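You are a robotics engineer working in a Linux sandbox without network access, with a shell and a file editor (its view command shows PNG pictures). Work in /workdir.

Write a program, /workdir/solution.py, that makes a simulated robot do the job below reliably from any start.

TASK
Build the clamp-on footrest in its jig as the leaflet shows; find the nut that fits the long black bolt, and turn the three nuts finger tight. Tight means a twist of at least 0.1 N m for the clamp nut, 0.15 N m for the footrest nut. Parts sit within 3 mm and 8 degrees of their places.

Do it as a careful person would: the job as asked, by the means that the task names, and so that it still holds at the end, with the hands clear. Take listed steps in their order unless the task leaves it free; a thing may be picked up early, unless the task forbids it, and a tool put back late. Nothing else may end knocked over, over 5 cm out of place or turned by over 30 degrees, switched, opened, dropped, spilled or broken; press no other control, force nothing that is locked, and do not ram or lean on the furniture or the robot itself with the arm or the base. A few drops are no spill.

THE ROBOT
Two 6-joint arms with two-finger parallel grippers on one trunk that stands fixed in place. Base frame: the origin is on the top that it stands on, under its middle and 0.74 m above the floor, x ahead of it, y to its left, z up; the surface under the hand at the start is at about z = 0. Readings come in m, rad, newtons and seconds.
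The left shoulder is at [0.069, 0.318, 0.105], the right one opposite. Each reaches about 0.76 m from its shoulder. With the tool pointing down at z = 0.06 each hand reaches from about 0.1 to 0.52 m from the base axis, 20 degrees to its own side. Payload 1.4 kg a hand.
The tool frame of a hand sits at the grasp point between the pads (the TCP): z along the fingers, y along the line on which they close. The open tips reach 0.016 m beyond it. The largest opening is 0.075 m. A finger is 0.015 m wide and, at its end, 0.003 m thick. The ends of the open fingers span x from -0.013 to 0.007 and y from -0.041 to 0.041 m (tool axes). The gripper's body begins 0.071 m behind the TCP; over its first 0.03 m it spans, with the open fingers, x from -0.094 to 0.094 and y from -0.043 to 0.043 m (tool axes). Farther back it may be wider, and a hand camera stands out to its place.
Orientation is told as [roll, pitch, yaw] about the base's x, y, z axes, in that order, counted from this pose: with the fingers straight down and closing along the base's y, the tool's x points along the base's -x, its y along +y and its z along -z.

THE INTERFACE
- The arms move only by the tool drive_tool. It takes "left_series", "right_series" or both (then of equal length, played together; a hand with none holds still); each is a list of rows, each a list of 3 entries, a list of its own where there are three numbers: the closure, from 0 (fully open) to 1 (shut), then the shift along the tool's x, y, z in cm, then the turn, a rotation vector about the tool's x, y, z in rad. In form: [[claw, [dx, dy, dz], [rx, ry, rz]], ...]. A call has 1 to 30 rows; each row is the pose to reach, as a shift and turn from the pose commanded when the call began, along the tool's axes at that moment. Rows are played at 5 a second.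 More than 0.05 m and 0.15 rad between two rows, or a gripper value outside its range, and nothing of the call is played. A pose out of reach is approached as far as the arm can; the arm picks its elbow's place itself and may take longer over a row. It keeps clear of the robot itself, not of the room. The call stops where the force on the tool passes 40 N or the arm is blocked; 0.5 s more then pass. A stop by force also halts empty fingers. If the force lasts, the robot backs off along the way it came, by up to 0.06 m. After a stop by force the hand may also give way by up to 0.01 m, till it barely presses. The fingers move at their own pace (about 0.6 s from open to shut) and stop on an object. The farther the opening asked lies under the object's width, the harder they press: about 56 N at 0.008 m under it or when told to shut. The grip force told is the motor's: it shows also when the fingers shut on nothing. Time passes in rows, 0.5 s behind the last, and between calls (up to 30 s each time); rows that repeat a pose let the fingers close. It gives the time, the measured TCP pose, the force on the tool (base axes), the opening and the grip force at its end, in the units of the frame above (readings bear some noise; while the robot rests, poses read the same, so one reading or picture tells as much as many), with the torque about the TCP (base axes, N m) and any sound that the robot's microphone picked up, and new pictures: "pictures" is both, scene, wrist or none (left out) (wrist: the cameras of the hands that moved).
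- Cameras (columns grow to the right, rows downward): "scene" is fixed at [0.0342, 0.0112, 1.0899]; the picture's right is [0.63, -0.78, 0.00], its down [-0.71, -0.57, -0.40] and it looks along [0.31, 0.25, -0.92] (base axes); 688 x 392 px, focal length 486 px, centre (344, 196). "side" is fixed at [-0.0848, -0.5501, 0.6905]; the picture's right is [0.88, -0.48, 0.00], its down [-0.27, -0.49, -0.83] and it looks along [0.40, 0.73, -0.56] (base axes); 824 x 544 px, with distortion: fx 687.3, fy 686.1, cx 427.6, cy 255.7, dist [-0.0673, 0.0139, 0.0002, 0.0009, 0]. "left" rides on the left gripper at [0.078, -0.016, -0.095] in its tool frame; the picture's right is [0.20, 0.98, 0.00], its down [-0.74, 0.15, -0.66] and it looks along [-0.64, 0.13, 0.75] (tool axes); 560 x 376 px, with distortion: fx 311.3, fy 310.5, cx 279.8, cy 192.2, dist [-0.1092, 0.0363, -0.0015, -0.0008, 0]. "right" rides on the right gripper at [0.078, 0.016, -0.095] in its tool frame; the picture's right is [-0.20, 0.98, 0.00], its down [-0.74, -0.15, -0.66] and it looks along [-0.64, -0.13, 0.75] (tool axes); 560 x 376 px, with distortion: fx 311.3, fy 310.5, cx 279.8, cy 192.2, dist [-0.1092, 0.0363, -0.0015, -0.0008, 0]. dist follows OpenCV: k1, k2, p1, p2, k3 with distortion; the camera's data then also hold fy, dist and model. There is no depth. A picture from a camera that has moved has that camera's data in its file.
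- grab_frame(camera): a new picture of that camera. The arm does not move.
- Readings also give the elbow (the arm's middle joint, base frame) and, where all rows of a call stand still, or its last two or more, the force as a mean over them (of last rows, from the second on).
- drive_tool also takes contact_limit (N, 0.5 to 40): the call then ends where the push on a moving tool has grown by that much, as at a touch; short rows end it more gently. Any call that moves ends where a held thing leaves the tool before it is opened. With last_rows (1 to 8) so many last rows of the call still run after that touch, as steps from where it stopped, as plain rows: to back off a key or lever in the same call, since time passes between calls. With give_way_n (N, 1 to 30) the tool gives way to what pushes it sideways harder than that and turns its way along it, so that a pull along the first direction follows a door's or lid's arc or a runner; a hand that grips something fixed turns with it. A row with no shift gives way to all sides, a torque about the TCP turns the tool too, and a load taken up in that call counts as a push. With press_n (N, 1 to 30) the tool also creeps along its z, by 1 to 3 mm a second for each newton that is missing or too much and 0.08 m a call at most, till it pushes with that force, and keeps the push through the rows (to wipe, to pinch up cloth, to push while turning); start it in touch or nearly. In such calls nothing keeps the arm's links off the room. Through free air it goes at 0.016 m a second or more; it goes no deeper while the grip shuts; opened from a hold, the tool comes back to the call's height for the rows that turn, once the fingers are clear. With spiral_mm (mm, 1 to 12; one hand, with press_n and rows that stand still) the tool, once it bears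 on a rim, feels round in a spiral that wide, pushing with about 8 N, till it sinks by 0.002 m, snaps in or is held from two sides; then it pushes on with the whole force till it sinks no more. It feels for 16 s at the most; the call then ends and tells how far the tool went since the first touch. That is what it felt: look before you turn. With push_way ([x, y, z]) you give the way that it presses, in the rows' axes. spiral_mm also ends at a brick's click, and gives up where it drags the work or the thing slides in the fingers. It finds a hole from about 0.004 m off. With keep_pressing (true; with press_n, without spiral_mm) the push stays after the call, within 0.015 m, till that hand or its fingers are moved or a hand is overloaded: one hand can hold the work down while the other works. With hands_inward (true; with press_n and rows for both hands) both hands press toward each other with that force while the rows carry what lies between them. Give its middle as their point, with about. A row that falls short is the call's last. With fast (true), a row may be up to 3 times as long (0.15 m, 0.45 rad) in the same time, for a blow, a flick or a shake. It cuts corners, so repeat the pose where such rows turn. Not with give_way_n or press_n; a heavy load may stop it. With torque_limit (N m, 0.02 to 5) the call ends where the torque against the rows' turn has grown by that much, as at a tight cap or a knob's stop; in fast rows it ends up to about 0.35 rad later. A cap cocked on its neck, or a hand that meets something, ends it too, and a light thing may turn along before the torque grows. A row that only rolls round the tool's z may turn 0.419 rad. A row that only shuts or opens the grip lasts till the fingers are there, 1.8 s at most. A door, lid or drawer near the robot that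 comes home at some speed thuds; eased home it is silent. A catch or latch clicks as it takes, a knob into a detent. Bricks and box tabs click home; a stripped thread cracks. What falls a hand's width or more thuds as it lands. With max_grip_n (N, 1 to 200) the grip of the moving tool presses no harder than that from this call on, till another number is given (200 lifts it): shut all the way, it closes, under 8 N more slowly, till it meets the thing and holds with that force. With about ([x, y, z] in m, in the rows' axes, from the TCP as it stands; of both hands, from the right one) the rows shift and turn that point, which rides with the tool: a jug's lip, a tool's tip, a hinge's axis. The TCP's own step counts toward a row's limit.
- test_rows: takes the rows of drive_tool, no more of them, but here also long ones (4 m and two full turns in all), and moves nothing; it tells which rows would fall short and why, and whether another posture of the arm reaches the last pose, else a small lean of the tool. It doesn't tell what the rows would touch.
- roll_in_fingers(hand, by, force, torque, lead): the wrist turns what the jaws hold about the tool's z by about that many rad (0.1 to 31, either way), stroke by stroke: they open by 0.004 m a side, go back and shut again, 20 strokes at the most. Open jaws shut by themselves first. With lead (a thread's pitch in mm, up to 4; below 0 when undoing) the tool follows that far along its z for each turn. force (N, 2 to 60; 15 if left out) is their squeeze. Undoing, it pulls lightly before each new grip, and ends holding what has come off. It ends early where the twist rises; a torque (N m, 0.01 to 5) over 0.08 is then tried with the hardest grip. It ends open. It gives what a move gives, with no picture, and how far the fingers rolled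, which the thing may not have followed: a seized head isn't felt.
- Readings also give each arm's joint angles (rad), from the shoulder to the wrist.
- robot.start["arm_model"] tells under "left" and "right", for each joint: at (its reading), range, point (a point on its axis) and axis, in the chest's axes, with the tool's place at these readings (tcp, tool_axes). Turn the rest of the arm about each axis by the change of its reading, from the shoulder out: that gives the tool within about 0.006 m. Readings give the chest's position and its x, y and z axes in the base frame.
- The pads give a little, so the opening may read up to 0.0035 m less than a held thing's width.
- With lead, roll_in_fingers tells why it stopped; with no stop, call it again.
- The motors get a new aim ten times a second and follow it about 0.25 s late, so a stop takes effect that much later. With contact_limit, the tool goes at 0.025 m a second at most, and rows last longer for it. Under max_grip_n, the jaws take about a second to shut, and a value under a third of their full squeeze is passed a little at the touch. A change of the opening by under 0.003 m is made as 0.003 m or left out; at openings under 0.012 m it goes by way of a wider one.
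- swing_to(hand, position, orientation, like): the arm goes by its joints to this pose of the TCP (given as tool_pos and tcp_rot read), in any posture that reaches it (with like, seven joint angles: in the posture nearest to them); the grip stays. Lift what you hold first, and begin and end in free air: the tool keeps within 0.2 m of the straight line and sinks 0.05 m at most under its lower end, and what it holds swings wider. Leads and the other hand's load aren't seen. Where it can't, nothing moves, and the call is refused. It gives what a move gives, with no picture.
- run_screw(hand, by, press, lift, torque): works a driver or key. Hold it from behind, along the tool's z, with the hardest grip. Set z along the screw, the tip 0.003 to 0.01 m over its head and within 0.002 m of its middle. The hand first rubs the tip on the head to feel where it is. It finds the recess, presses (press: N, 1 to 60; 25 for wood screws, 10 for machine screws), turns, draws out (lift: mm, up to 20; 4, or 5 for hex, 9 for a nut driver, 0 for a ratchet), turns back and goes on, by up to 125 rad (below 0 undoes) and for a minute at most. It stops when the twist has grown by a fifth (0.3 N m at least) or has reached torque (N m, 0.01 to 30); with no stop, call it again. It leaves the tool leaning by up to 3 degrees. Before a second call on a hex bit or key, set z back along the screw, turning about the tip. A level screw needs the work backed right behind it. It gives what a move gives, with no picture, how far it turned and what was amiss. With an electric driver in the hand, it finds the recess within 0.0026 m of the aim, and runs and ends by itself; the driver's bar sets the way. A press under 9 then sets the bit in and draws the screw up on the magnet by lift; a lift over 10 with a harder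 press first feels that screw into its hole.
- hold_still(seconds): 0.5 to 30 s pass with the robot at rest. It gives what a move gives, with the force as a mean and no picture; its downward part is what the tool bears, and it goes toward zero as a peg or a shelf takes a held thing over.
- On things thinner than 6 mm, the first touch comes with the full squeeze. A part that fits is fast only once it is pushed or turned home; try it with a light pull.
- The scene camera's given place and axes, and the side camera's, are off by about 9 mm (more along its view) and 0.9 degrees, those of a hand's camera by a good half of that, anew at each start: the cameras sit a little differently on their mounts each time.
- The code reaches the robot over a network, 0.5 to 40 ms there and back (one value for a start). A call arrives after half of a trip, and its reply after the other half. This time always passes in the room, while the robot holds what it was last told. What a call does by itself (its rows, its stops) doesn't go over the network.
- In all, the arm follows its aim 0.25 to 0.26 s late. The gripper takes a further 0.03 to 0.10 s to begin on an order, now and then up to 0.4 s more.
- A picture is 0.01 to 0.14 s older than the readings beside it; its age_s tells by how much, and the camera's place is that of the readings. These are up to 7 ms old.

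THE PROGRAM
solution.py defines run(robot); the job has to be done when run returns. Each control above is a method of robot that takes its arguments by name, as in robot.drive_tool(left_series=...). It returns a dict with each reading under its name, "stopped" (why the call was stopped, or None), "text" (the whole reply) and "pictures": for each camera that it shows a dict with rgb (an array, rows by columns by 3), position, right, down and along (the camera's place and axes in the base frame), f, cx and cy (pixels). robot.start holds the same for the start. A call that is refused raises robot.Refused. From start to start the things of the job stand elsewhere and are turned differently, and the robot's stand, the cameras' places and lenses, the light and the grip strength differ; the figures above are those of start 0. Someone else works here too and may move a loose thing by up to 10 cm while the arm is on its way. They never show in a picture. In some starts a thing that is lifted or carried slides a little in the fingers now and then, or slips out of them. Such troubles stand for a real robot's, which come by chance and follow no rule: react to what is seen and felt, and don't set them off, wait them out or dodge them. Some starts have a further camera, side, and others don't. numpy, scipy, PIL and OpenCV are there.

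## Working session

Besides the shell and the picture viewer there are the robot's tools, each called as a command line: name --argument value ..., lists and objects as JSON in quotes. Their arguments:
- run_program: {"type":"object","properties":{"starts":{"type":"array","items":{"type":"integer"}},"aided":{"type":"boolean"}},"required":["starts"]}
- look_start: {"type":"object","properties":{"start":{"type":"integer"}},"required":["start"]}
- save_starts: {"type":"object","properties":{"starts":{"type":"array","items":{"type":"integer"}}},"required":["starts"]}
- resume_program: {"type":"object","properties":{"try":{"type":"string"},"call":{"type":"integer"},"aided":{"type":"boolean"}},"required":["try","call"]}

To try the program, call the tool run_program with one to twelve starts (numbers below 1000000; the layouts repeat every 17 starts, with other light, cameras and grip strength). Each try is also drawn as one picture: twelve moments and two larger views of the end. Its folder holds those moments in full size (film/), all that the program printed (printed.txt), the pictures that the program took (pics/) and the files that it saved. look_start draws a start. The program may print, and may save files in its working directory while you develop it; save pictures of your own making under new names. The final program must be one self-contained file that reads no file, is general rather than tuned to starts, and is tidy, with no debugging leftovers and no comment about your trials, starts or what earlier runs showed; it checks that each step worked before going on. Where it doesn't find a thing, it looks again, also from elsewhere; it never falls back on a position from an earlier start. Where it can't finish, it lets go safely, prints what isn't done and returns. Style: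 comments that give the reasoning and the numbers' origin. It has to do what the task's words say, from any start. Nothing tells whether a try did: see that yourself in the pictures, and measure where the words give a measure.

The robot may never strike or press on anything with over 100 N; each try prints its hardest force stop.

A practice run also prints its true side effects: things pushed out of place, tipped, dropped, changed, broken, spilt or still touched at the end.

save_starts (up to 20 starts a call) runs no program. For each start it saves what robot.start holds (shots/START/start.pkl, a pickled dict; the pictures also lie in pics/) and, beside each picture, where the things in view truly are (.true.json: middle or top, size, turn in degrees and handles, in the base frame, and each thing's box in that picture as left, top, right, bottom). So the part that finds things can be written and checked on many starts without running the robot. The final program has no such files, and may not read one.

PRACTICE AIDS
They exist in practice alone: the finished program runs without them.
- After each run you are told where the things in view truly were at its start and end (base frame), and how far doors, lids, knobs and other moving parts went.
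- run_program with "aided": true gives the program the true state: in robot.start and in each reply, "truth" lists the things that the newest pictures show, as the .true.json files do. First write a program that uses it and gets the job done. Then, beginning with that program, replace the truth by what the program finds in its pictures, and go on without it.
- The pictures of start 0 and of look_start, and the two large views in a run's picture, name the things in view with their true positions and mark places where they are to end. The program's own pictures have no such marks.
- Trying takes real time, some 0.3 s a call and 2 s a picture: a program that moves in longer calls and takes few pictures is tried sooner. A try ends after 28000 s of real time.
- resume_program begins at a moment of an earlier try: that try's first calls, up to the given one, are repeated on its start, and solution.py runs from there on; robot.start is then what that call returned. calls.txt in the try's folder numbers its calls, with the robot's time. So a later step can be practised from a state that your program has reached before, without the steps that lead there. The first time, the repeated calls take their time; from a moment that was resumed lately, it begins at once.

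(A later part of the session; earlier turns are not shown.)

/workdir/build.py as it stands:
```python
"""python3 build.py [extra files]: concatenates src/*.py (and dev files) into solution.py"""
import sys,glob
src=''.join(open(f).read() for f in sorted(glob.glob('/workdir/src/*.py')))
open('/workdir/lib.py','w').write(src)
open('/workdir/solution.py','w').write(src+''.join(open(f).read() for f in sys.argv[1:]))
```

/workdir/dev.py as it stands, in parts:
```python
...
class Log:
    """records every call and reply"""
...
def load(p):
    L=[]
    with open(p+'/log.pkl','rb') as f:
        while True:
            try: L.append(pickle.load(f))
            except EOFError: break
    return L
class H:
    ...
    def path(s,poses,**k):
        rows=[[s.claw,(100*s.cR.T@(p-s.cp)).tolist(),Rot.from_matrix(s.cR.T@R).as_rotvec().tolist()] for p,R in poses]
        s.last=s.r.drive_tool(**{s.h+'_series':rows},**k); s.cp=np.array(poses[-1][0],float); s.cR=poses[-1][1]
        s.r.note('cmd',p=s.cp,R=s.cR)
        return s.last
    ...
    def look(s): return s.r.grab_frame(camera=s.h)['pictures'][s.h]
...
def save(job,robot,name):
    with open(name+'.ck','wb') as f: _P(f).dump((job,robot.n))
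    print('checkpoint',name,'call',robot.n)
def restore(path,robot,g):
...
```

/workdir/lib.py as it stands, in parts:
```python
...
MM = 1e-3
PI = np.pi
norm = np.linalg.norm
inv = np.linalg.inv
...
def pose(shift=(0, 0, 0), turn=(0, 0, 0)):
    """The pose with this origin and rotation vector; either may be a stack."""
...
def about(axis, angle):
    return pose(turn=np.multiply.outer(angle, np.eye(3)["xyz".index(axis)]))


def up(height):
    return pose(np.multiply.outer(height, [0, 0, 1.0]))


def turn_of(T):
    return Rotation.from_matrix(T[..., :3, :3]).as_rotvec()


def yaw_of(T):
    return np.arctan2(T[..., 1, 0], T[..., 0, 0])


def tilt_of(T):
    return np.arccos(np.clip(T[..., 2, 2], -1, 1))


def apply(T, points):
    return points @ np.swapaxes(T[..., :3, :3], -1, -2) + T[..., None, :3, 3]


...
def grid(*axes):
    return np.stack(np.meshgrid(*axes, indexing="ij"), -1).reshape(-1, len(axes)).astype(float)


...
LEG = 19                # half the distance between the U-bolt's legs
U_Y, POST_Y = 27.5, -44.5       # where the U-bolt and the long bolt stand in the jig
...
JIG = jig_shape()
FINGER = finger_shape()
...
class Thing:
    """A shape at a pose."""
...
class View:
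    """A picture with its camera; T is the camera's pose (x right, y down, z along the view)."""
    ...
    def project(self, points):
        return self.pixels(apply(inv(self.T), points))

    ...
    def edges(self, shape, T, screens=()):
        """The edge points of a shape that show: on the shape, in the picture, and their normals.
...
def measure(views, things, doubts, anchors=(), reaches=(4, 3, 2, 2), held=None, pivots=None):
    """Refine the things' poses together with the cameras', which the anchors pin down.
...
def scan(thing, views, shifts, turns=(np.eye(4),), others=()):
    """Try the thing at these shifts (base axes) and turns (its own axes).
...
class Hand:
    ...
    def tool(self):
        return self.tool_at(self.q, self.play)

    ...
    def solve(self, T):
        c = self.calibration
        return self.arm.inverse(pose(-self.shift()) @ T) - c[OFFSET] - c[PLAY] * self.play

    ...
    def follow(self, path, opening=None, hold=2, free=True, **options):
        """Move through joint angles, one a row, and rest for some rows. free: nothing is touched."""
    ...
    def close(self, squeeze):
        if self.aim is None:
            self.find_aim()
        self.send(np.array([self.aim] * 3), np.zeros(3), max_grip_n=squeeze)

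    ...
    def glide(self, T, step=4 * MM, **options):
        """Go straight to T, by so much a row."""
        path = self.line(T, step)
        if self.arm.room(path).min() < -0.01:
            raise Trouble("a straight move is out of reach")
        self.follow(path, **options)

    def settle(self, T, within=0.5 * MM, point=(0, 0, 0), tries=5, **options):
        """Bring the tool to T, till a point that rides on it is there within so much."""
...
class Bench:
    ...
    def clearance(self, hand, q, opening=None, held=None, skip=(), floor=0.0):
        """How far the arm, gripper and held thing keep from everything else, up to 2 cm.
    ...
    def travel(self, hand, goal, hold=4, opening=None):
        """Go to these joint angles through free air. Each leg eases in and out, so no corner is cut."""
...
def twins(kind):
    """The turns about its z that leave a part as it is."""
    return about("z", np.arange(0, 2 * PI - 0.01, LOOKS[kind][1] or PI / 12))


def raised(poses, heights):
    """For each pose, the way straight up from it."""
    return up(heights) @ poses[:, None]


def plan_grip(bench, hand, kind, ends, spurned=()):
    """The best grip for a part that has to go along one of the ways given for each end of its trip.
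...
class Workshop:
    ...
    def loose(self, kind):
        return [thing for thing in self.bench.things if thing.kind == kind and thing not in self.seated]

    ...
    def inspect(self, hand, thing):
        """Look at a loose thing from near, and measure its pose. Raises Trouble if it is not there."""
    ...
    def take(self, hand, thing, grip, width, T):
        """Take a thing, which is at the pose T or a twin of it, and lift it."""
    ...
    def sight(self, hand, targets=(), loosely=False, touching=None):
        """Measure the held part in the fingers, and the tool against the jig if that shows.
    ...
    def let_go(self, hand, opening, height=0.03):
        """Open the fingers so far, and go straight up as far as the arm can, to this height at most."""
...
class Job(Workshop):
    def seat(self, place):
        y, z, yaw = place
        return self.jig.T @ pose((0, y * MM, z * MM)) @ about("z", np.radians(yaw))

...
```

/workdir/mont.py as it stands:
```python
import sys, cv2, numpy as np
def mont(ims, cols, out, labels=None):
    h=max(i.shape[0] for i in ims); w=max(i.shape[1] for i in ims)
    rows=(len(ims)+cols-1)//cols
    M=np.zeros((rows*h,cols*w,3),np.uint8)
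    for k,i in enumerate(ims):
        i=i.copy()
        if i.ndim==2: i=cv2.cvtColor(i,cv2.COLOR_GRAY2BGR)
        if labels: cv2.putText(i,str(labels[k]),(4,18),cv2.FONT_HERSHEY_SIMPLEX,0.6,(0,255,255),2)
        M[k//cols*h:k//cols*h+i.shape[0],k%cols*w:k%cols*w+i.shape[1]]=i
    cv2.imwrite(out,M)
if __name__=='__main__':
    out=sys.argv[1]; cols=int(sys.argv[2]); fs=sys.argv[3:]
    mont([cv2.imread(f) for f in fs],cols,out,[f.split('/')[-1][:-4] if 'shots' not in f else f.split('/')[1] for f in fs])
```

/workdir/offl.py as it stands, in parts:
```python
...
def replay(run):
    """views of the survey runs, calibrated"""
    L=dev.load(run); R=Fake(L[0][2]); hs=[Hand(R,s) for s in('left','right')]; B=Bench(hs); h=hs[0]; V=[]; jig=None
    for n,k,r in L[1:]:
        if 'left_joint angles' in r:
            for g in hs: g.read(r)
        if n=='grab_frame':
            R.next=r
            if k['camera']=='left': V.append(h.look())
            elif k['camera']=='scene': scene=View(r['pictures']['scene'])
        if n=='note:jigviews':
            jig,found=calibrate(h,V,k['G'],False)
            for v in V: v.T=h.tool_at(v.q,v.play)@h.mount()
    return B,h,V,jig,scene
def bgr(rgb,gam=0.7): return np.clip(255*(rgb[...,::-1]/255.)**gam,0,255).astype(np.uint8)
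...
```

```bash
cd /workdir && head -c 5200 runs/009_start8/printed.txt; ls runs/009_start8 runs/009_start8/film; tail -3 runs/009_start8/calls.txt | cut -c1-200
```

```text
checkpoint s0 call 57
bolt inspect [0.74] bolt [197.1 349.2   0.6] 0.0
bolt plan 0.01 pitch -0.2 [-3. -2. 60.]
  over 0.74 [ 1.5 -0.5  0. ]
  at [-0.2 -0.3  0.3]
  width 0.0127
  sight 0.72 [ 0.5 -0.2  0.5] [ 0.006 -0.011 -0.01 ] arm [ 0.  0. -0.] [ 0. -0.  0.]
  sight 0.61 [-0.   0.1  0.3] [-0.001 -0.006  0.   ] arm [ 0.6  0.8 -0.1] [-0.002  0.001 -0.001]
  miss [ 1.  -0.7 -6. ]
  sight 0.60 [-0. -0.  0.] [ 0.001 -0.001 -0.001] arm [-0.1  1.2 -0.7] [-0.003  0.005  0.001]
  miss [-0.3  1.3 -0.6]
  sight 0.53 [ 1.2 -0.4 -0.1] [ 0.007  0.014 -0.002] arm [1.  1.4 0.1] [-0.003  0.002  0.002]
  miss [ 1.9 -0.3  0.8]
  sight 0.52 [-1.2  0.2  0.1] [-0.003 -0.018  0.001] arm [0.6 1.  0.5] [-0.003  0.001  0.001]
  miss [-2.8 -0.7  0.7]
  sight 0.55 [ 0.4  0.2 -0.1] [-0.002  0.006  0.001] arm [ 0.4  1.1 -0.1] [-0.003  0.003 -0.   ]
  miss [ 2.1 -1.8 -0.6]
  sight 0.48 [ 1.6 -0.  -0.1] [-0.001  0.025  0.001] arm [ 0.3  0.5 -0.1] [-0.005  0.004 -0.   ]
  miss [ 1.6 -1.7  0.5]
  thread [-1.1  0.5 -0.1] [4.2, -3.3, 0.3]
  sight 0.48 [ 0.5 -0.5 -0. ] [ 0.008  0.006 -0.004] arm [-0.1  0.6 -0. ] [-0.006  0.005  0.   ]
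  down [-1.4 -1.1  0.7] [-0.01   0.002  0.001] [3.5, -2.6, 1.5]
  seated bolt [ -0.3 -44.   45.8] [ 0.003 -0.    -0.   ] -59.7
checkpoint s1 call 113
U-bolt inspect [0.46] U-bolt [231.2 283.8   2.4] 0.0
U-bolt plan 0.00 pitch -0.1 [-0. -3. 59.]
  over 0.54 [0.5 0.5 0. ]
  at [ 0.   0.1 -0.2]
  width 0.0446
  sight 0.45 [-0.3  0.1  1.4] [-0.    -0.013  0.007] arm [0. 0. 0.] [-0.  0. -0.]
  sight 0.60 [-0.1  0.1 -0.2] [-0.002  0.    -0.003] arm [-0.3  1.7 -0.6] [0.002 0.001 0.001]
  miss [-0.2  3.  -3. ]
  sight 0.61 [-0.   0.1  0. ] [-0.001 -0.003 -0.002] arm [-0.8  2.  -0.8] [0.001 0.003 0.003]
  miss [0.2 1.1 0.6]
  sight 0.64 [ 0.1 -0.  -0. ] [0.    0.    0.001] arm [-1.   1.4 -0.4] [-0.001  0.005  0.002]
  miss [ 2.1 -1.6  1.2]
  sight 0.66 [ 0. -0. -0.] [0. 0. 0.] arm [-1.   1.3 -0.7] [ 0.001  0.003 -0.   ]
  miss [ 0.7 -0.4  0.1]
  sight 0.66 [-0.1  0.   0.1] [-0. -0.  0.] arm [-0.9  0.7 -0.4] [ 0.001  0.002 -0.003]
  miss [ 0.3 -0.3  0.2]
  sight 0.66 [ 0. -0.  0.] [-0.     0.001 -0.   ] arm [-0.8  1.7 -0.5] [ 0.001  0.004 -0.   ]
  miss [ 0.1  0.8 -0.1]
  thread [-1.  -0.6  0.5] [0.8, -0.4, 1.2]
  sight 0.57 [-0.  -0.1  0.1] [0.002 0.003 0.   ] arm [-1.   1.9 -0.8] [0.001 0.004 0.002]
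  down [ 0.5 -0.1  1.1] [-0.    -0.001 -0.004] [-0.1, 0.3, 2.3]
  seated bolt [  1.  -44.7  46.2] [-0.003 -0.005  0.   ] -59.3
  seated U-bolt [-0.5 27.2 10.6] [-0.003  0.002 -0.   ] -90.1
checkpoint s2 call 163
tube inspect [0.83] tube [461.6 231.8  13.3] 0.0
tube plan 0.08 pitch -0.1 [20.  0.  9.]
  over 0.91 [-1.  0.  0.]
  at [ 1.2 -0.6  1.1]
  width 0.0273
  sight 0.83 [ 0.4 -0.1  0.4] [ 0.002 -0.01   0.015] arm [ 0.  0. -0.] [ 0. -0.  0.]
  sight 0.81 [-0.1  0.1  0.3] [ 0.    -0.006  0.003] arm [-1.2  0.6  0.1] [ 0.001 -0.    -0.002]
  miss [-2.  -0.8 -3.7]
  sight 0.81 [-0.   0.  -0.3] [-0.    -0.002 -0.   ] arm [-1.3  1.  -0.4] [-0.     0.001  0.001]
  miss [0.8 0.3 1.5]
  sight 0.82 [ 0.  -0.   0.1] [ 0.     0.001 -0.   ] arm [-0.8  1.6 -0.6] [0.001 0.001 0.002]
  miss [0.5 1.1 0.2]
  sight 0.82 [ 0.1 -0.  -0.1] [0.    0.002 0.   ] arm [-0.6  1.7 -0.5] [0.003 0.001 0.002]
  miss [ 0.3  0.5 -0.1]
  sight 0.82 [-0.1 -0.   0.1] [ 0.    -0.002 -0.   ] arm [ 1.9 -0.4 -2.8] [-0.004  0.004  0.004]
  miss [ 2.4 -2.2 -2.1]
  sight 0.81 [ 0.1  0.  -0.2] [-0.     0.004 -0.001] arm [-1.2  1.4 -0.7] [ 0.004 -0.001  0.001]
  miss [-1.4  1.2  4. ]
  thread [-0.4  0.5  0.2] [3.7, -1.3, -1.3]
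  sight 0.82 [ 0.2  0.1 -0.6] [-0.001  0.008 -0.006] arm [0.  0.2 0.1] [ 0.013  0.004 -0.005]
  down [-0.8  1.3  0.9] [-0.007  0.004  0.011] [1.4, 0.3, 3.3]
  seated bolt [  0.3 -44.1  45.7] [ 0.004 -0.004 -0.   ] -58.5
  seated U-bolt [-0.3 27.1  9.8] [-0.007 -0.002  0.   ] -89.8
  seated tube [ 0.7 27.6 32.9] [-0.045 -0.003 -0.   ] 0.3
checkpoint s3 call 218
saddle inspect [0.76] saddle [321.7 366.    0.1] 0.0
saddle plan 0.00 pitch -0.1 [-0. -2. 21.]
  over 0.84 [ 0.  -0.5  0. ]
  at [0.4 0.3 1. ]
  width 0.057
  sight 0.69 [-1.4 -0.1  0.8] [ 0.003 -0.    -0.003] arm [ 0.  0. -0.] [ 0. -0.  0.]
  sight 0.65 [-0.2 -0.   0.2] [0.    0.    0.001] arm [-0.7  0.7  0.1] [-0.001  0.002 -0.001]
  miss [ 0.8  2.7 -0.1]
  sight 0.67 [-0.1  0.   0.1] [ 0.     0.001 -0.   ] arm [0.  2.1 0.2] [ 0.004 -0.001  0.002]
  miss [0.9 2.  0.4]
  sight 0.68 [-0.  0.  0.] [ 0.    -0.001 -0.   ] arm [-0.4  2.  -0.1] [0.003 0.002 0.001]
  miss [-0.1 -0.2 -0.2]
  thread [0.3 0.7 2.3] [0.7, -1.6, 1.5]
  sight 0.61 [ 0.1  0.  -0.1] [ 0.    -0.003  0.   ] arm [-1.   1.4 -0.8] [0.003 0.002 0.   ]
  down [-0.6  0.1 13.8] [ 0.012 -0.004 -0.003] [1.5, -0.3, 11.5]
  seated bolt [  0.6 -45.2  46.1] [-0.003 -0.005  0.   ] -58.7
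  seated U-bolt [-0.3 27.3  9.4] [0.002 0.008 0.   ] -89.2
  seated tube [ 0.7 27.8 33.1] [-0.001 -0.005 -0.   ] 0.6
  seated saddle [ 0.7 28.3 53.2] [-0.005 -0.003  0.   ] -90.1
checkpoint s4 call 257
bracket inspect [0.77 0.69 0.64] bracket [228.7 126.6   9.5] 0.01
rest 0.39 [-0.122 -0.002]
bracket plan 0.31 pitch -0.6 [ 5.  0. 12.]
  over 0.67 [ 0. -3.  0.]
  at [-0.4  0.  -0.4]
  width 0.0294
  sight 0.73 [ 0.4 -0.1 -1.1] [ 0.    -0.004 -0.004runs/009_start8:
calls.txt
film
film.png
log.pkl
pics
printed.txt
s0.ck
s1.ck
s2.ck
s3.ck
s4.ck
s5.ck
solution.py

runs/009_start8/film:
00_0s.png
01_23s.png
02_55s.png
03_89s.png
04_115s.png
05_166s.png
06_196s.png
07_249s.png
08_312s.png
09_386s.png
10_483s.png
11_569s.png
323 567.7 s drive_tool
324 568.8 s drive_tool
325 568.8 s grab_frame
```

```bash
cd /workdir && cat >> offl.py <<'E'
def sights(run):
    L=dev.load(run); out=[]
    for i,(n,k,r) in enumerate(L):
        if n=='grab_frame': last=r
        if n=='note:sight': out.append((k,last))
    return out
def draw_sight(k,r,rad=0.045,size=300,off=(0,0,0),raw=False):
    v=View(next(iter(r['pictures'].values()))); v.T=k['camera']
    part=Thing(k['part'][0],k['camera']@inv(k['view'])@k['part'][1]); oth=[Thing(a,T,JIG if a=='jig' else None) for a,T in k['things']]
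    c=part.T[:3,3]+off; m=v.project(c[None])[0]; rp=rad*v.focal[0]/norm(v.T[:3,3]-c); sc=size/2/rp
    im=cv2.resize(bgr(v.rgb),None,fx=sc,fy=sc,interpolation=cv2.INTER_CUBIC); al=[part]+oth
    for t in [] if raw else al:
        _,uv,_=v.edges(t.shape,inv(v.T)@t.T,[(o.shape,inv(v.T)@o.T) for o in al if o is not t])
        for p in (uv+.5)*sc-.5: cv2.circle(im,(int(round(p[0]*8)),int(round(p[1]*8))),6,(0,0,255) if t is part else (0,255,0),-1,cv2.LINE_AA,3)
    im=cv2.copyMakeBorder(im,size,size,size,size,cv2.BORDER_CONSTANT); x,y=((m-rp)*sc).astype(int)+size
    return im[max(y,0):y+size,max(x,0):x+size]
E
cat > t3.py <<'E'
from offl import *
S=sights('runs/009_start8'); print([(i,k['part'][0][:3]) for i,(k,r) in enumerate(S)])
mont([draw_sight(*S[i],size=330) for i in (4,13,21,27,28,37)],3,'v/a.png')
E
python3 t3.py
```

```text
[(0, 'bol'), (1, 'bol'), (2, 'bol'), (3, 'bol'), (4, 'bol'), (5, 'bol'), (6, 'bol'), (7, 'bol'), (8, 'U-b'), (9, 'U-b'), (10, 'U-b'), (11, 'U-b'), (12, 'U-b'), (13, 'U-b'), (14, 'U-b'), (15, 'U-b'), (16, 'tub'), (17, 'tub'), (18, 'tub'), (19, 'tub'), (20, 'tub'), (21, 'tub'), (22, 'tub'), (23, 'tub'), (24, 'sad'), (25, 'sad'), (26, 'sad'), (27, 'sad'), (28, 'sad'), (29, 'bra'), (30, 'bra'), (31, 'bra'), (32, 'bra'), (33, 'bra'), (34, 'bra'), (35, 'bra'), (36, 'bra'), (37, 'bra'), (38, 'bra'), (39, 'bra')]
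```

View /workdir/v/a.png

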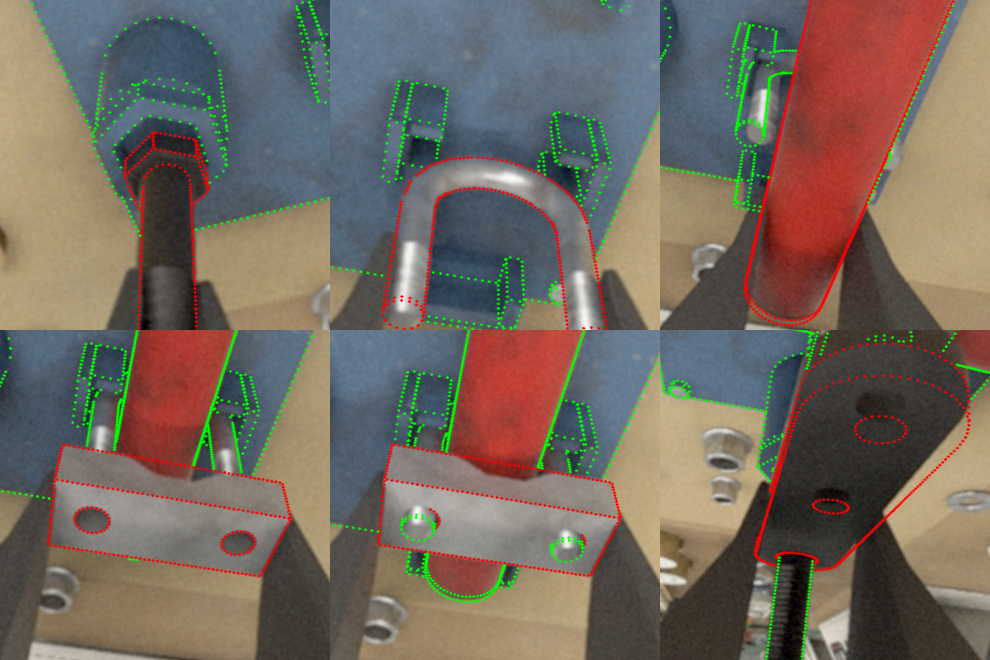

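```bash
cd /workdir && cat > exp5.py <<'E'


import sys,time,pickle,os,traceback; sys.path.insert(0,'/workdir')
import dev
def run(robot):
    robot=dev.Log(robot); np.set_printoptions(suppress=True,linewidth=200)
    job=dev.restore('009_start8/s5',robot,globals()); hand,bench=job.hands[0],job.bench
    job.part('saddle').T=job.seat((U_Y,41.2,90))
    kind='clamp nut'; thing=job.loose(kind)[0]; job.inspect(hand,thing)
    U=job.part('U-bolt'); tops=apply(U.T,np.array([[LEG,0,61],[-LEG,0,61]])*MM); top=tops[tops[:,1].argmax()]
    here=thing.T@twins(kind); there=pose(top)@about('z',np.arange(0,2*PI,PI/12))
    way=np.concatenate([[up(-0.0095)],up(np.array([0,.012])),about('z',-np.arange(1,5)*PI/6)])
    plan=plan_grip(bench,hand,kind,[raised(here,np.array([0,5,20,35])*MM),there[:,None]@way])
    cost,grip,width,(i,k)=plan; print("plan %.2f pitch %.1f"%(cost,-np.arctan2(-grip[2,0],-grip[2,2])),yaw_of(there[k]))
    job.take(hand,thing,grip,width,here[i]); seat=there[k]
    bench.travel(hand,hand.solve(up(.012)@seat@inv(hand.held.T)))
    error=job.sight(hand,[U])
    for gap in(.005,.002,.002,.002):
        hand.settle(error@up(gap)@seat@inv(hand.held.T),.4*MM,hand.held.T[:3,3]); error=job.sight(hand,[U])
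        miss=(error@up(gap)@seat-hand.tool@hand.held.T)[:3,3]; print('miss',(miss*1000).round(1))
        if gap<.003 and norm(miss[:2])<.0006: break
    job.st=(error,seat,width); dev.save(job,robot,'n0')
    def rep(tag):
        T=inv(error@seat)@hand.tool@hand.held.T; r=hand.reply
        print(tag,(T[:3,3]*1000).round(1),'yaw %.2f'%yaw_of(T),'w',hand.width,r['left_force'],r['left_moment'],[k for k in r if 'sound' in k or 'hear' in k])
    for d in(-1,-3,-5):
        hand.glide(error@up(d*MM)@seat@inv(hand.held.T),1*MM,free=False); rep('down%d'%d)
    job.sight(hand,[U])
    z=-5*MM; H=inv(hand.held.T)
    for s in range(6):
        a=np.linspace(0,-2*PI/3,19)
        hand.follow(hand.solve(error@up(z)@seat@about('z',a)@H)[1:],free=False); rep('turn'); job.sight(hand,[U])
        hand.follow(hand.q,opening=width+.008,hold=3,free=False)
        hand.follow(hand.solve(error@up(z+2*MM)@seat@about('z',a[::-1])@H)[1:]); rep('back'); hand.look()
        hand.close(200); rep('shut')
    print(hand.reply['text'][-400:])
    job.let_go(hand,width+.01); hand.look()
E
python3 build.py exp5.py
```

```text
(no output)
```

resume_program --try "009_start8" --call 325

```text
start 8: the program ran to its end; ended at 700 s after 71 calls; force stops 0; side effects: none; picture: runs/010_start8/film.png
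truly, at the start (base frame, m): clamp u-bolt middle [0.233, 0.285, 0.033], turned -90.0 degrees; long black footrest bolt middle [0.2, 0.35, 0.053], turned -104.0 degrees; crash bar tube middle [0.462, 0.234, 0.014], turned -175.0 degrees; clamp saddle middle [0.323, 0.368, 0.007], turned 6.0 degrees; footrest bracket middle [0.229, 0.13, 0.013], turned -99.0 degrees; footrest rubber middle [0.465, 0.381, 0.036], turned 129.0 degrees; footrest washer middle [0.475, -0.014, 0.002], turned -97.0 degrees; clamp nut middle [0.269, 0.236, 0.006], turned -27.0 degrees; clamp nut middle [0.258, -0.056, 0.006], turned 112.0 degrees; footrest nut middle [0.482, 0.13, 0.007], turned -38.0 degrees; large bezel middle [0.343, -0.285, 0.007], turned -90.0 degrees; small bezel middle [0.338, -0.203, 0.007], turned -90.0 degrees; speedometer middle [0.25, -0.29, 0.013], turned -90.0 degrees; fuel gauge middle [0.25, -0.211, 0.013], turned -90.0 degrees; warning bulb middle [0.223, -0.366, 0.016], turned -90.0 degrees; leaflet middle [0.607, -0.455, 0.133], turned -90.0 degrees
truly, at the end (base frame, m): clamp u-bolt middle [0.348, 0.16, 0.042], turned -91.0 degrees; long black footrest bolt middle [0.348, 0.088, 0.099], turned -90.0 degrees; crash bar tube middle [0.349, 0.16, 0.034], turned 90.0 degrees; clamp saddle middle [0.348, 0.16, 0.049], turned -90.0 degrees; footrest bracket middle [0.348, 0.133, 0.059], turned -90.0 degrees; footrest rubber middle [0.465, 0.381, 0.036], turned 129.0 degrees; footrest washer middle [0.475, -0.014, 0.002], turned -97.0 degrees; clamp nut middle [0.348, 0.179, 0.072], turned -73.0 degrees; clamp nut middle [0.258, -0.056, 0.006], turned 112.0 degrees; footrest nut middle [0.482, 0.13, 0.007], turned -38.0 degrees; oversize nut middle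 [0.313, 0.005, 0.008], turned -50.0 degrees; warning bulb middle [0.223, -0.366, 0.016], turned -90.0 degrees; speedometer middle [0.25, -0.29, 0.013], turned -90.0 degrees; undersize nut middle [0.313, -0.055, 0.007], turned -70.0 degrees; large bezel middle [0.343, -0.285, 0.007], turned -90.0 degrees; leaflet middle [0.631, 0.122, 0.133], turned -91.0 degrees
1] arm [-1.   2.1 -1.2] [-0.004  0.005 -0.002]
turn [-0.1 -1.2 -3.1] yaw -2.09 w 0.0119 [3.6, -1.2, 1.9] [0.01, -0.05, 0.05] []
  sight 0.57 [-0.1 -0.1  0.2] [0.001 0.001 0.   ] arm [-1.5  0.1 -0.6] [-0.001  0.001 -0.004]
back [-0.5  0.1 -4.2] yaw -0.01 w 0.0211 [4.0, -1.6, 0.6] [-0.05, -0.01, -0.03] []
shut [-0.5  0.4 -4.1] yaw -0.01 w 0.0122 [3.3, -1.4, -0.5] [-0.04, -0.03, -0.05] []
turn [ 0.7 -0.  -4.5] yaw -2.08 w 0.0122 [5.0, -0.2, 0.2] [0.0, -0.04, 0.06] []
  sight 0.26 [-0.2  0.1 -0.4] [-0.001  0.003  0.001] arm [-1.3  0.  -0.4] [-0.003  0.004 -0.004]
back [-0.   0.1 -3.7] yaw -0.00 w 0.0213 [3.5, -1.5, 0.1] [-0.03, -0.04, -0.03] []
shut [-0.3  0.4 -3.9] yaw -0.00 w 0.0122 [3.2, -1.6, -0.2] [-0.03, -0.02, -0.07] []
turn [-0.  -0.2 -4.7] yaw -2.09 w 0.0122 [4.2, -1.1, 1.5] [0.02, -0.04, 0.06] []
  sight 0.51 [-1.1 -0.  -0.4] [ 0.    -0.006  0.   ] arm [-1.9  0.  -0.8] [-0.002  0.003 -0.004]
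back [ 2.4 -0.9 -0.9] yaw -0.01 w 0.0213 [3.9, -1.8, 0.5] [-0.06, -0.03, -0.03] []
shut [ 2.3 -0.2 -1. ] yaw 0.00 w 0.0119 [3.8, -2.0, 0.7] [-0.02, 0.0, -0.04] []
turn [-1.6 -2.5 -1.5] yaw -2.09 w 0.0119 [2.0, -0.6, 2.0] [-0.08, -0.07, 0.07] []
  sight 0.17 [0.4 0.  0.3] [-0.    -0.001  0.001] arm [-1.7 -0.1 -0.5] [-0.002  0.002 -0.004]
back [-0.6  0.9 -2.8] yaw -0.00 w 0.0211 [2.5, -1.3, 0.8] [-0.07, -0.01, -0.03] []
shut [-1.1  1.4 -2.7] yaw -0.00 w 0.0122 [2.2, -1.8, -0.2] [-0.04, -0.02, 0.0] []
turn [ 0.7 -1.1 -3. ] yaw -2.09 w 0.0122 [4.5, -0.8, 1.8] [0.02, -0.07, 0.03] []
  sight 0.51 [-0.2 -0.1  0.2] [ 0.    -0.004  0.001] arm [-1.7 -0.2 -0.6] [-0.004  0.002 -0.004]
back [ 1.3 -0.8 -2.9] yaw -0.01 w 0.0211 [4.1, -2.0, 0.6] [-0.06, -0.04, -0.03] []
shut [ 1.1 -0.2 -3. ] yaw -0.00 w 0.0119 [2.9, -3.0, -0.1] [-0.04, -0.02, 0.0] []
turn [-0.7 -1.8 -3.8] yaw -2.09 w 0.0119 [4.1, -2.1, 1.1] [-0.06, -0.04, 0.04] []
  sight 0.51 [ 0.7 -0.1  0.8] [0.001 0.005 0.001] arm [-1.4 -0.  -0.7] [-0.001  0.002 -0.004]
back [-0.2 -0.1 -4.4] yaw -0.01 w 0.0211 [2.8, -2.3, -0.2] [-0.02, 0.0, -0.06] []
shut [ 0.   0.2 -4.5] yaw -0.00 w 0.0119 [2.5, -2.9, 0.7] [-0.08, -0.04, -0.04] []
, -0.3, 0.3]
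right_mean force: [-0.01, -0.08, 0.01]
right_moment: [0.02, 0.02, 0.01]
right_width: 0.0751
right_grip_force: 0.1
right_joint angles: [-0.504, -0.319, 0.0, 1.768, 1.189, 1.569, -0.003]
right_elbow: [0.0051, -0.27, 0.356]
left joints allow a turn about the tool's z of: [2.793, -1.396]
chest position: [-0.0001, -0.0, 0.105]
chest axes: [[1.0, 0.0, 0.0], [0.0, 1.0, 0.0], [0.0, 0.0, 1.0]]
```

```bash
cd /workdir && head -c 1900 runs/010_start8/printed.txt; cat > t3.py <<'E'
from offl import *
S=sights('runs/010_start8'); print(len(S))
L=dev.load('runs/010_start8'); P=[r for n,k,r in L if n=='grab_frame']
mont([draw_sight(*S[i],size=240,rad=.022,raw=w) for i,w in ((len(S)-8,0),(len(S)-8,1),(len(S)-7,1),(len(S)-6,1),(len(S)-5,1),(len(S)-4,1),(len(S)-2,1),(len(S)-1,1))],4,'v/a.png')
E
python3 t3.py
```

```text
clamp nut inspect [0.41] clamp nut [266.7 233.9  -0.4] 0.0
plan 0.00 pitch -0.1 0.26179938779914946
  over 0.52 [ 0.  -0.5  0. ]
  at [ 1.9 -0.   1.7]
  width 0.0119
  sight 0.50 [-0.8 -0.   0.2] [ 0.002  0.001 -0.005] arm [ 0. -0. -0.] [ 0.  0. -0.]
  sight 0.46 [-0. -0.  0.] [-0.    -0.001 -0.001] arm [-0.5  0.8 -0.7] [-0.004  0.003 -0.001]
  sight 0.43 [-0.1 -0.   0.1] [ 0.    -0.001 -0.001] arm [-0.7  1.2 -0.8] [-0.009  0.004 -0.002]
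miss [-0.6  0.6  0.1]
  sight 0.54 [ 0.   0.1 -0.1] [-0.001 -0.001 -0.   ] arm [-1.1  1.9 -0.6] [0.    0.003 0.003]
miss [-0.3  0.5  0.8]
checkpoint n0 call 353
down-1 [ 0.5  0.4 -1.2] yaw 0.00 w 0.0119 [2.8, -1.1, 1.0] [-0.01, 0.04, -0.02] []
down-3 [-0.6 -0.6 -3.1] yaw -0.00 w 0.0119 [-0.2, 1.0, 3.6] [-0.03, -0.02, 0.02] []
down-5 [ 0.1 -0.  -3.1] yaw 0.00 w 0.0119 [0.8, 0.4, 5.2] [0.01, 0.01, 0.07] []
  sight 0.55 [0.1 0.  0. ] [-0.     0.001 -0.001] arm [-1.   2.1 -1.2] [-0.004  0.005 -0.002]
turn [-0.1 -1.2 -3.1] yaw -2.09 w 0.0119 [3.6, -1.2, 1.9] [0.01, -0.05, 0.05] []
  sight 0.57 [-0.1 -0.1  0.2] [0.001 0.001 0.   ] arm [-1.5  0.1 -0.6] [-0.001  0.001 -0.004]
back [-0.5  0.1 -4.2] yaw -0.01 w 0.0211 [4.0, -1.6, 0.6] [-0.05, -0.01, -0.03] []
shut [-0.5  0.4 -4.1] yaw -0.01 w 0.0122 [3.3, -1.4, -0.5] [-0.04, -0.03, -0.05] []
turn [ 0.7 -0.  -4.5] yaw -2.08 w 0.0122 [5.0, -0.2, 0.2] [0.0, -0.04, 0.06] []
  sight 0.26 [-0.2  0.1 -0.4] [-0.001  0.003  0.001] arm [-1.3  0.  -0.4] [-0.003  0.004 -0.004]
back [-0.   0.1 -3.7] yaw -0.00 w 0.0213 [3.5, -1.5, 0.1] [-0.03, -0.04, -0.03] []
shut [-0.3  0.4 -3.9] yaw -0.00 w 0.0122 [3.2, -1.6, -0.2] [-0.03, -0.02, -0.07] []
turn [-0.  -0.2 -4.7] yaw -2.09 w 0.0122 [4.2, -1.1, 1.5] [0.02, -0.04, 0.06] []
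  sight 0.51 [-1.1 -0.  -0.4] [ 0.    -0.006  0.   ] arm [-1.9  0.  -0.8] [-0.002  0.003 -0.004]
back [ 2.4 -0.9 -0.9] yaw -0.01 w 0.0213 [3.9, -1.8, 0.5] [-0.06, -0.03, -0.03] []
shut [ 2.11
```

View /workdir/v/a.png

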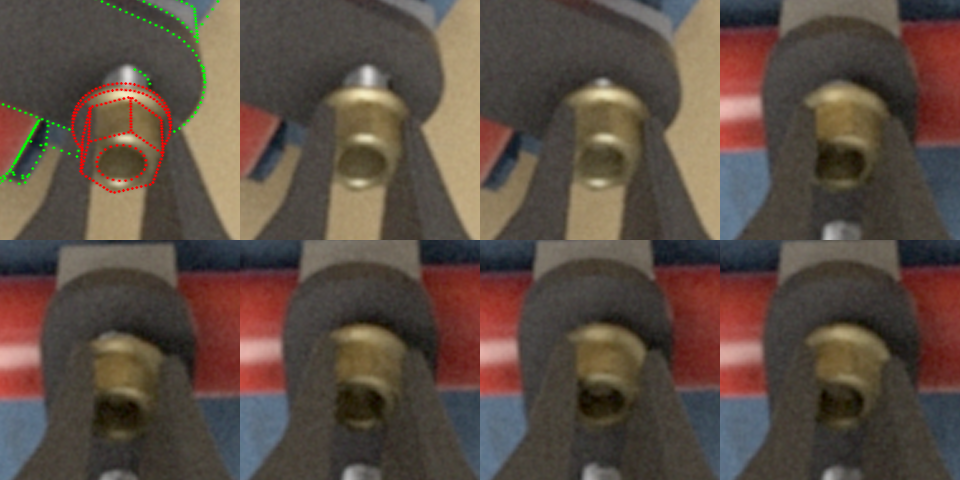

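```bash
cd /workdir && cat > exp5.py <<'E'


import sys,time,pickle,os,traceback; sys.path.insert(0,'/workdir')
import dev
def run(robot):
    robot=dev.Log(robot); np.set_printoptions(suppress=True,linewidth=200)
    job=dev.restore('010_start8/n0',robot,globals()); hand,bench=job.hands[0],job.bench
    error,seat,width=job.st
    def rep(tag):
        T=inv(error@seat)@hand.tool@hand.held.T; r=hand.reply
        print(tag,'z%.1f y%.2f w%.1f fz%.0f m%.2f'%(T[2,3]*1000,yaw_of(T),hand.width*1000,r['left_force'][2],r['left_moment'][2]),[(k,r[k]) for k in r if k not in robot.start and 'mean' not in k and k not in('text','pictures','stopped') and 'allow' not in k] or '',end=' | ')
        return r['left_moment'][2]
    hand.glide(error@up(-.005)@seat@inv(hand.held.T),1*MM,free=False)
    z=-4*MM; H=inv(hand.held.T); over=0
    for s in range(22):
        a=np.linspace(0,-2*PI/3,19); z-=1.25/3*MM*(over==0)
        path=hand.solve(error@up(z)@seat@about('z',a)@H)[1:]
        if s<15:
            hand.follow(path,free=False); m=rep('T')
        else:
            for c in np.array_split(path,9):
                hand.follow(c,free=False); m=rep('t')
                if m>.2: over+=1
                if over>7: break
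            print()
        if over>7 or (s<15 and m>.2): break
        hand.follow(hand.q,opening=width+.008,hold=3,free=False)
        hand.follow(hand.solve(error@up(z+1*MM)@seat@about('z',a[::-1])@H)[1:])
        hand.close(200)
    job.let_go(hand,width+.01); hand.look()
E
python3 build.py exp5.py
```

```text
(no output)
```

resume_program --try "010_start8" --call 353

```text
start 8: the program ran to its end; ended at 911 s after 132 calls; force stops 0; side effects: none; picture: runs/011_start8/film.png
truly, at the start (base frame, m): clamp u-bolt middle [0.233, 0.285, 0.033], turned -90.0 degrees; long black footrest bolt middle [0.2, 0.35, 0.053], turned -104.0 degrees; crash bar tube middle [0.462, 0.234, 0.014], turned -175.0 degrees; clamp saddle middle [0.323, 0.368, 0.007], turned 6.0 degrees; footrest bracket middle [0.229, 0.13, 0.013], turned -99.0 degrees; footrest rubber middle [0.465, 0.381, 0.036], turned 129.0 degrees; footrest washer middle [0.475, -0.014, 0.002], turned -97.0 degrees; clamp nut middle [0.269, 0.236, 0.006], turned -27.0 degrees; clamp nut middle [0.258, -0.056, 0.006], turned 112.0 degrees; footrest nut middle [0.482, 0.13, 0.007], turned -38.0 degrees; large bezel middle [0.343, -0.285, 0.007], turned -90.0 degrees; small bezel middle [0.338, -0.203, 0.007], turned -90.0 degrees; speedometer middle [0.25, -0.29, 0.013], turned -90.0 degrees; fuel gauge middle [0.25, -0.211, 0.013], turned -90.0 degrees; warning bulb middle [0.223, -0.366, 0.016], turned -90.0 degrees; leaflet middle [0.607, -0.455, 0.133], turned -90.0 degrees
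truly, at the end (base frame, m): clamp u-bolt middle [0.348, 0.159, 0.043], turned -91.0 degrees; long black footrest bolt middle [0.34, 0.083, 0.1], turned -90.0 degrees; crash bar tube middle [0.349, 0.159, 0.034], turned 90.0 degrees; clamp saddle middle [0.347, 0.159, 0.049], turned -90.0 degrees; footrest bracket middle [0.347, 0.132, 0.061], turned -91.0 degrees; footrest rubber middle [0.465, 0.381, 0.036], turned 129.0 degrees; footrest washer middle [0.475, -0.014, 0.002], turned -97.0 degrees; clamp nut middle [0.348, 0.177, 0.068], turned -36.0 degrees; clamp nut middle [0.258, -0.056, 0.006], turned 112.0 degrees; footrest nut middle [0.482, 0.13, 0.007], turned -38.0 degrees; oversize nut middle [0.313, 0.005, 0.008], turned -50.0 degrees; warning bulb middle [0.223, -0.408, 0.016], turned -90.0 degrees; warning bulb middle [0.223, -0.45, 0.016], turned -90.0 degrees; warning bulb middle [0.223, -0.366, 0.016], turned -90.0 degrees; speedometer middle [0.25, -0.29, 0.013], turned -90.0 degrees; large bezel middle [0.343, -0.285, 0.007], turned -90.0 degrees
T z-2.6 y-2.09 w11.9 fz1 m0.02  | T z-4.6 y-2.08 w12.2 fz1 m0.07  | T z-4.3 y-2.08 w12.2 fz1 m0.06  | T z-5.5 y-2.09 w12.2 fz0 m0.08  | T z-5.4 y-2.09 w12.2 fz1 m0.07  | T z-5.6 y-2.09 w12.2 fz2 m0.05  | T z-6.5 y-2.07 w12.2 fz1 m0.01  | T z-6.8 y-2.08 w12.2 fz2 m0.08  | T z-7.1 y-2.09 w12.2 fz2 m0.03  | T z-7.4 y-2.08 w12.2 fz0 m0.04  | T z-7.6 y-2.08 w12.2 fz0 m0.05  | T z-8.1 y-2.08 w12.2 fz2 m0.08  | T z-8.9 y-2.08 w12.2 fz-0 m0.05  | T z-7.8 y-2.08 w12.2 fz2 m0.09  | T z-9.9 y-2.08 w12.2 fz1 m0.08  | t z-9.3 y-0.22 w12.2 fz-0 m0.04  | t z-9.6 y-0.46 w12.2 fz0 m0.05  | t z-9.3 y-0.69 w12.2 fz0 m0.06  | t z-9.7 y-0.92 w12.2 fz0 m0.04  | t z-9.9 y-1.16 w12.2 fz2 m0.02  | t z-9.8 y-1.39 w12.2 fz1 m0.04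  | t z-9.7 y-1.62 w12.2 fz1 m0.08  | t z-9.8 y-1.85 w12.2 fz1 m0.07  | t z-9.9 y-2.08 w12.2 fz0 m0.07  | 
t z-10.8 y-0.23 w12.2 fz1 m0.08  | t z-10.4 y-0.46 w12.2 fz-0 m0.05  | t z-10.6 y-0.69 w12.2 fz-0 m0.05  | t z-10.7 y-0.92 w12.2 fz0 m0.04  | t z-10.9 y-1.15 w12.2 fz1 m0.07  | t z-10.8 y-1.39 w12.2 fz-0 m0.05  | t z-10.8 y-1.62 w12.2 fz-0 m0.05  | t z-10.9 y-1.85 w12.2 fz1 m0.03  | t z-11.0 y-2.08 w12.2 fz-1 m0.09  | 
t z-9.2 y-0.23 w12.2 fz1 m0.06  | t z-9.3 y-0.45 w12.2 fz1 m0.06  | t z-9.4 y-0.69 w12.2 fz1 m0.06  | t z-9.6 y-0.92 w12.2 fz1 m0.04  | t z-9.6 y-1.15 w12.2 fz3 m0.04  | t z-9.7 y-1.39 w12.2 fz1 m0.05  | t z-9.6 y-1.62 w12.2 fz2 m0.09  | t z-9.6 y-1.85 w12.2 fz2 m0.06  | t z-9.9 y-2.08 w12.2 fz2 m0.07  | 
t z-11.0 y-0.23 w12.2 fz0 m0.04  | t z-10.8 y-0.46 w12.2 fz-0 m0.03  | t z-10.9 y-0.69 w12.2 fz0 m0.05  | t z-10.9 y-0.92 w12.2 fz-0 m0.06  | t z-11.0 y-1.15 w12.2 fz1 m0.04  | t z-11.0 y-1.38 w12.2 fz1 m0.09  | t z-11.2 y-1.61 w12.2 fz1 m0.04  | t z-11.0 y-1.85 w12.2 fz1 m0.03  | t z-11.3 y-2.08 w12.2 fz0 m0.11  | 
t z-11.3 y-0.22 w12.2 fz0 m0.05  | t z-11.1 y-0.45 w12.2 fz-0 m0.08  | t z-11.3 y-0.69 w12.2 fz1 m0.07  | t z-11.3 y-0.92 w12.2 fz0 m0.07  | t z-11.4 y-1.14 w12.2 fz0 m0.09  | t z-11.3 y-1.38 w12.2 fz0 m0.11  | t z-11.4 y-1.59 w12.2 fz1 m0.26  | t z-10.6 y-1.80 w12.4 fz1 m0.27  | t z-10.9 y-2.07 w12.4 fz2 m0.19  | 
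t z-11.4 y-0.20 w12.4 fz1 m0.20  | t z-11.4 y-0.43 w12.4 fz-0 m0.23  | t z-11.2 y-0.65 w12.4 fz-1 m0.36  | t z-11.5 y-0.90 w12.4 fz0 m0.19  | t z-11.9 y-1.12 w12.4 fz1 m0.21  | t z-11.8 y-1.35 w12.4 fz2 m0.37  | t z-11.8 y-1.57 w13.0 fz1 m0.48  | t z-11.3 y-1.66 w13.2 fz3 m1.92  |
```

```bash
cd /workdir && cat > t3.py <<'E'
from offl import *
job=dev.restore('010_start8/n0',None,lib.__dict__); h=job.hands[0]; error,seat,width=job.st
for z in(-4,-11):
    q=h.solve(error@up(z*MM)@seat@about('z',np.linspace(0,-2.09,10))@inv(h.held.T)); B=job.bench; keep=B.things; B.things=[job.part('bolt')]; print((B.clearance(h,q,.012)*1000).round()); B.things=keep
f=sorted(glob.glob('runs/011_start8/film/*')); print(f[-3:]); L=dev.load('runs/011_start8')
a=cv2.imread(f[-1]); print(a.shape)
P=[r for n,k,r in L if n=='grab_frame'][-1]['pictures']['left']['rgb']
mont([cv2.resize(a,None,fx=500/a.shape[1],fy=500/a.shape[1]),bgr(P)],2,'v/a.png')
print([ (k,r[k]) for n,_,r in L[-6:] for k in r if 'sound' in k], [l for n,_,r in L for l in r.get('text','').split('\n') if 'crack' in l or 'heard' in l])
E
python3 t3.py
```

```text
[20. 20. 20. 20. 20. 13.  5. 10.  8.  8.]
[20. 20. 20. 20. 20.  7.  2.  7.  6.  5.]
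['runs/011_start8/film/09_822s.png', 'runs/011_start8/film/10_866s.png', 'runs/011_start8/film/11_911s.png']
(400, 640, 3)
[] []
```

View /workdir/v/a.png

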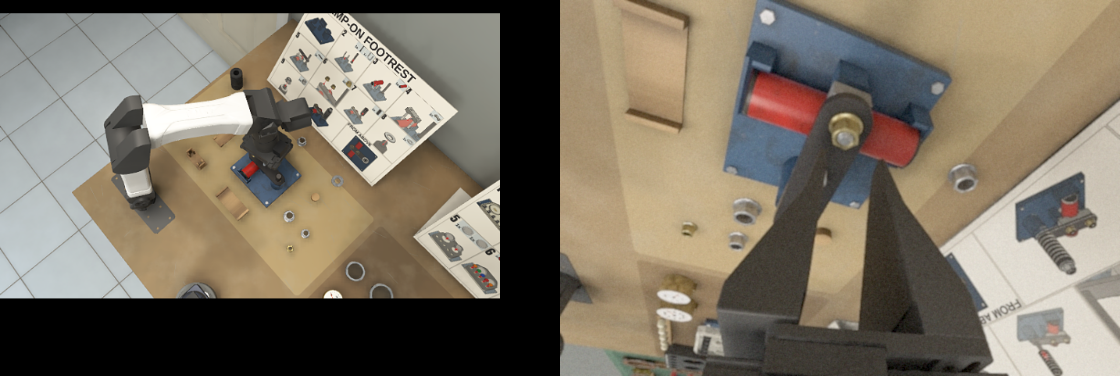

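```bash
cd /workdir && cat > t3.py <<'E'
from offl import *
S=sights('runs/009_start8'); ims=[]
for i in (29,30,37):
    k,r=S[i]; v=View(r['pictures']['left']); v.T=k['view']; tool=v.T@inv(k['mount']); part=Thing(*k['part'])
    v.blind[338:]=True; v.screens=[(FINGER,inv(k['mount'])@np.diag([1,s,1,1])@pose((0,.0147,0))) for s in(-1,1)]
    s0=scan(part,[v],np.zeros((1,3)))[1]; piv=tool@up(.008)
    sh=grid(np.arange(-12,12.1,.5),np.arange(-1,1.1,.5),[0])*MM@np.array([[.8,0,.6],[0,1,0],[0,0,1]])@tool[:3,:3].T
    T,s=scan(part,[v],sh,inv(part.T)@piv@about('y',np.arange(-.3,.31,.02))@inv(piv)@part.T)
    p2=Thing(part.kind,T); (T2,),_=measure([v],[p2],[[.005,.0005,.005,.02,.06,.03]],[],(6,4,3,2,2),p2,[piv]); p2.T=T2
    d=inv(piv)@T2@inv(part.T)@piv; print(round(s0,2),round(s,2),round(scan(p2,[v],np.zeros((1,3)))[1],2),d[:3,3]*1000,turn_of(d)*57,'tilt',tilt_of(T2)*57)
    k2=dict(k,part=(part.kind,T2),things=[]); ims.append(draw_sight(k2,r,.075,330))
mont(ims,3,'v/a.png')
E
python3 t3.py
```

```text
0.73 0.73 0.75 [ 0.05 -0.   -0.09] [ 0.07  0.02 -0.08] tilt 1.0456084480328813
0.45 0.73 0.79 [1.24 0.04 1.5 ] [-0.19 -3.1  -0.09] tilt 3.8952711560024706
0.36 0.57 0.65 [ 1.65 -0.22  0.69] [ 0.65 -2.91 -0.64] tilt 3.1858075523145306
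```

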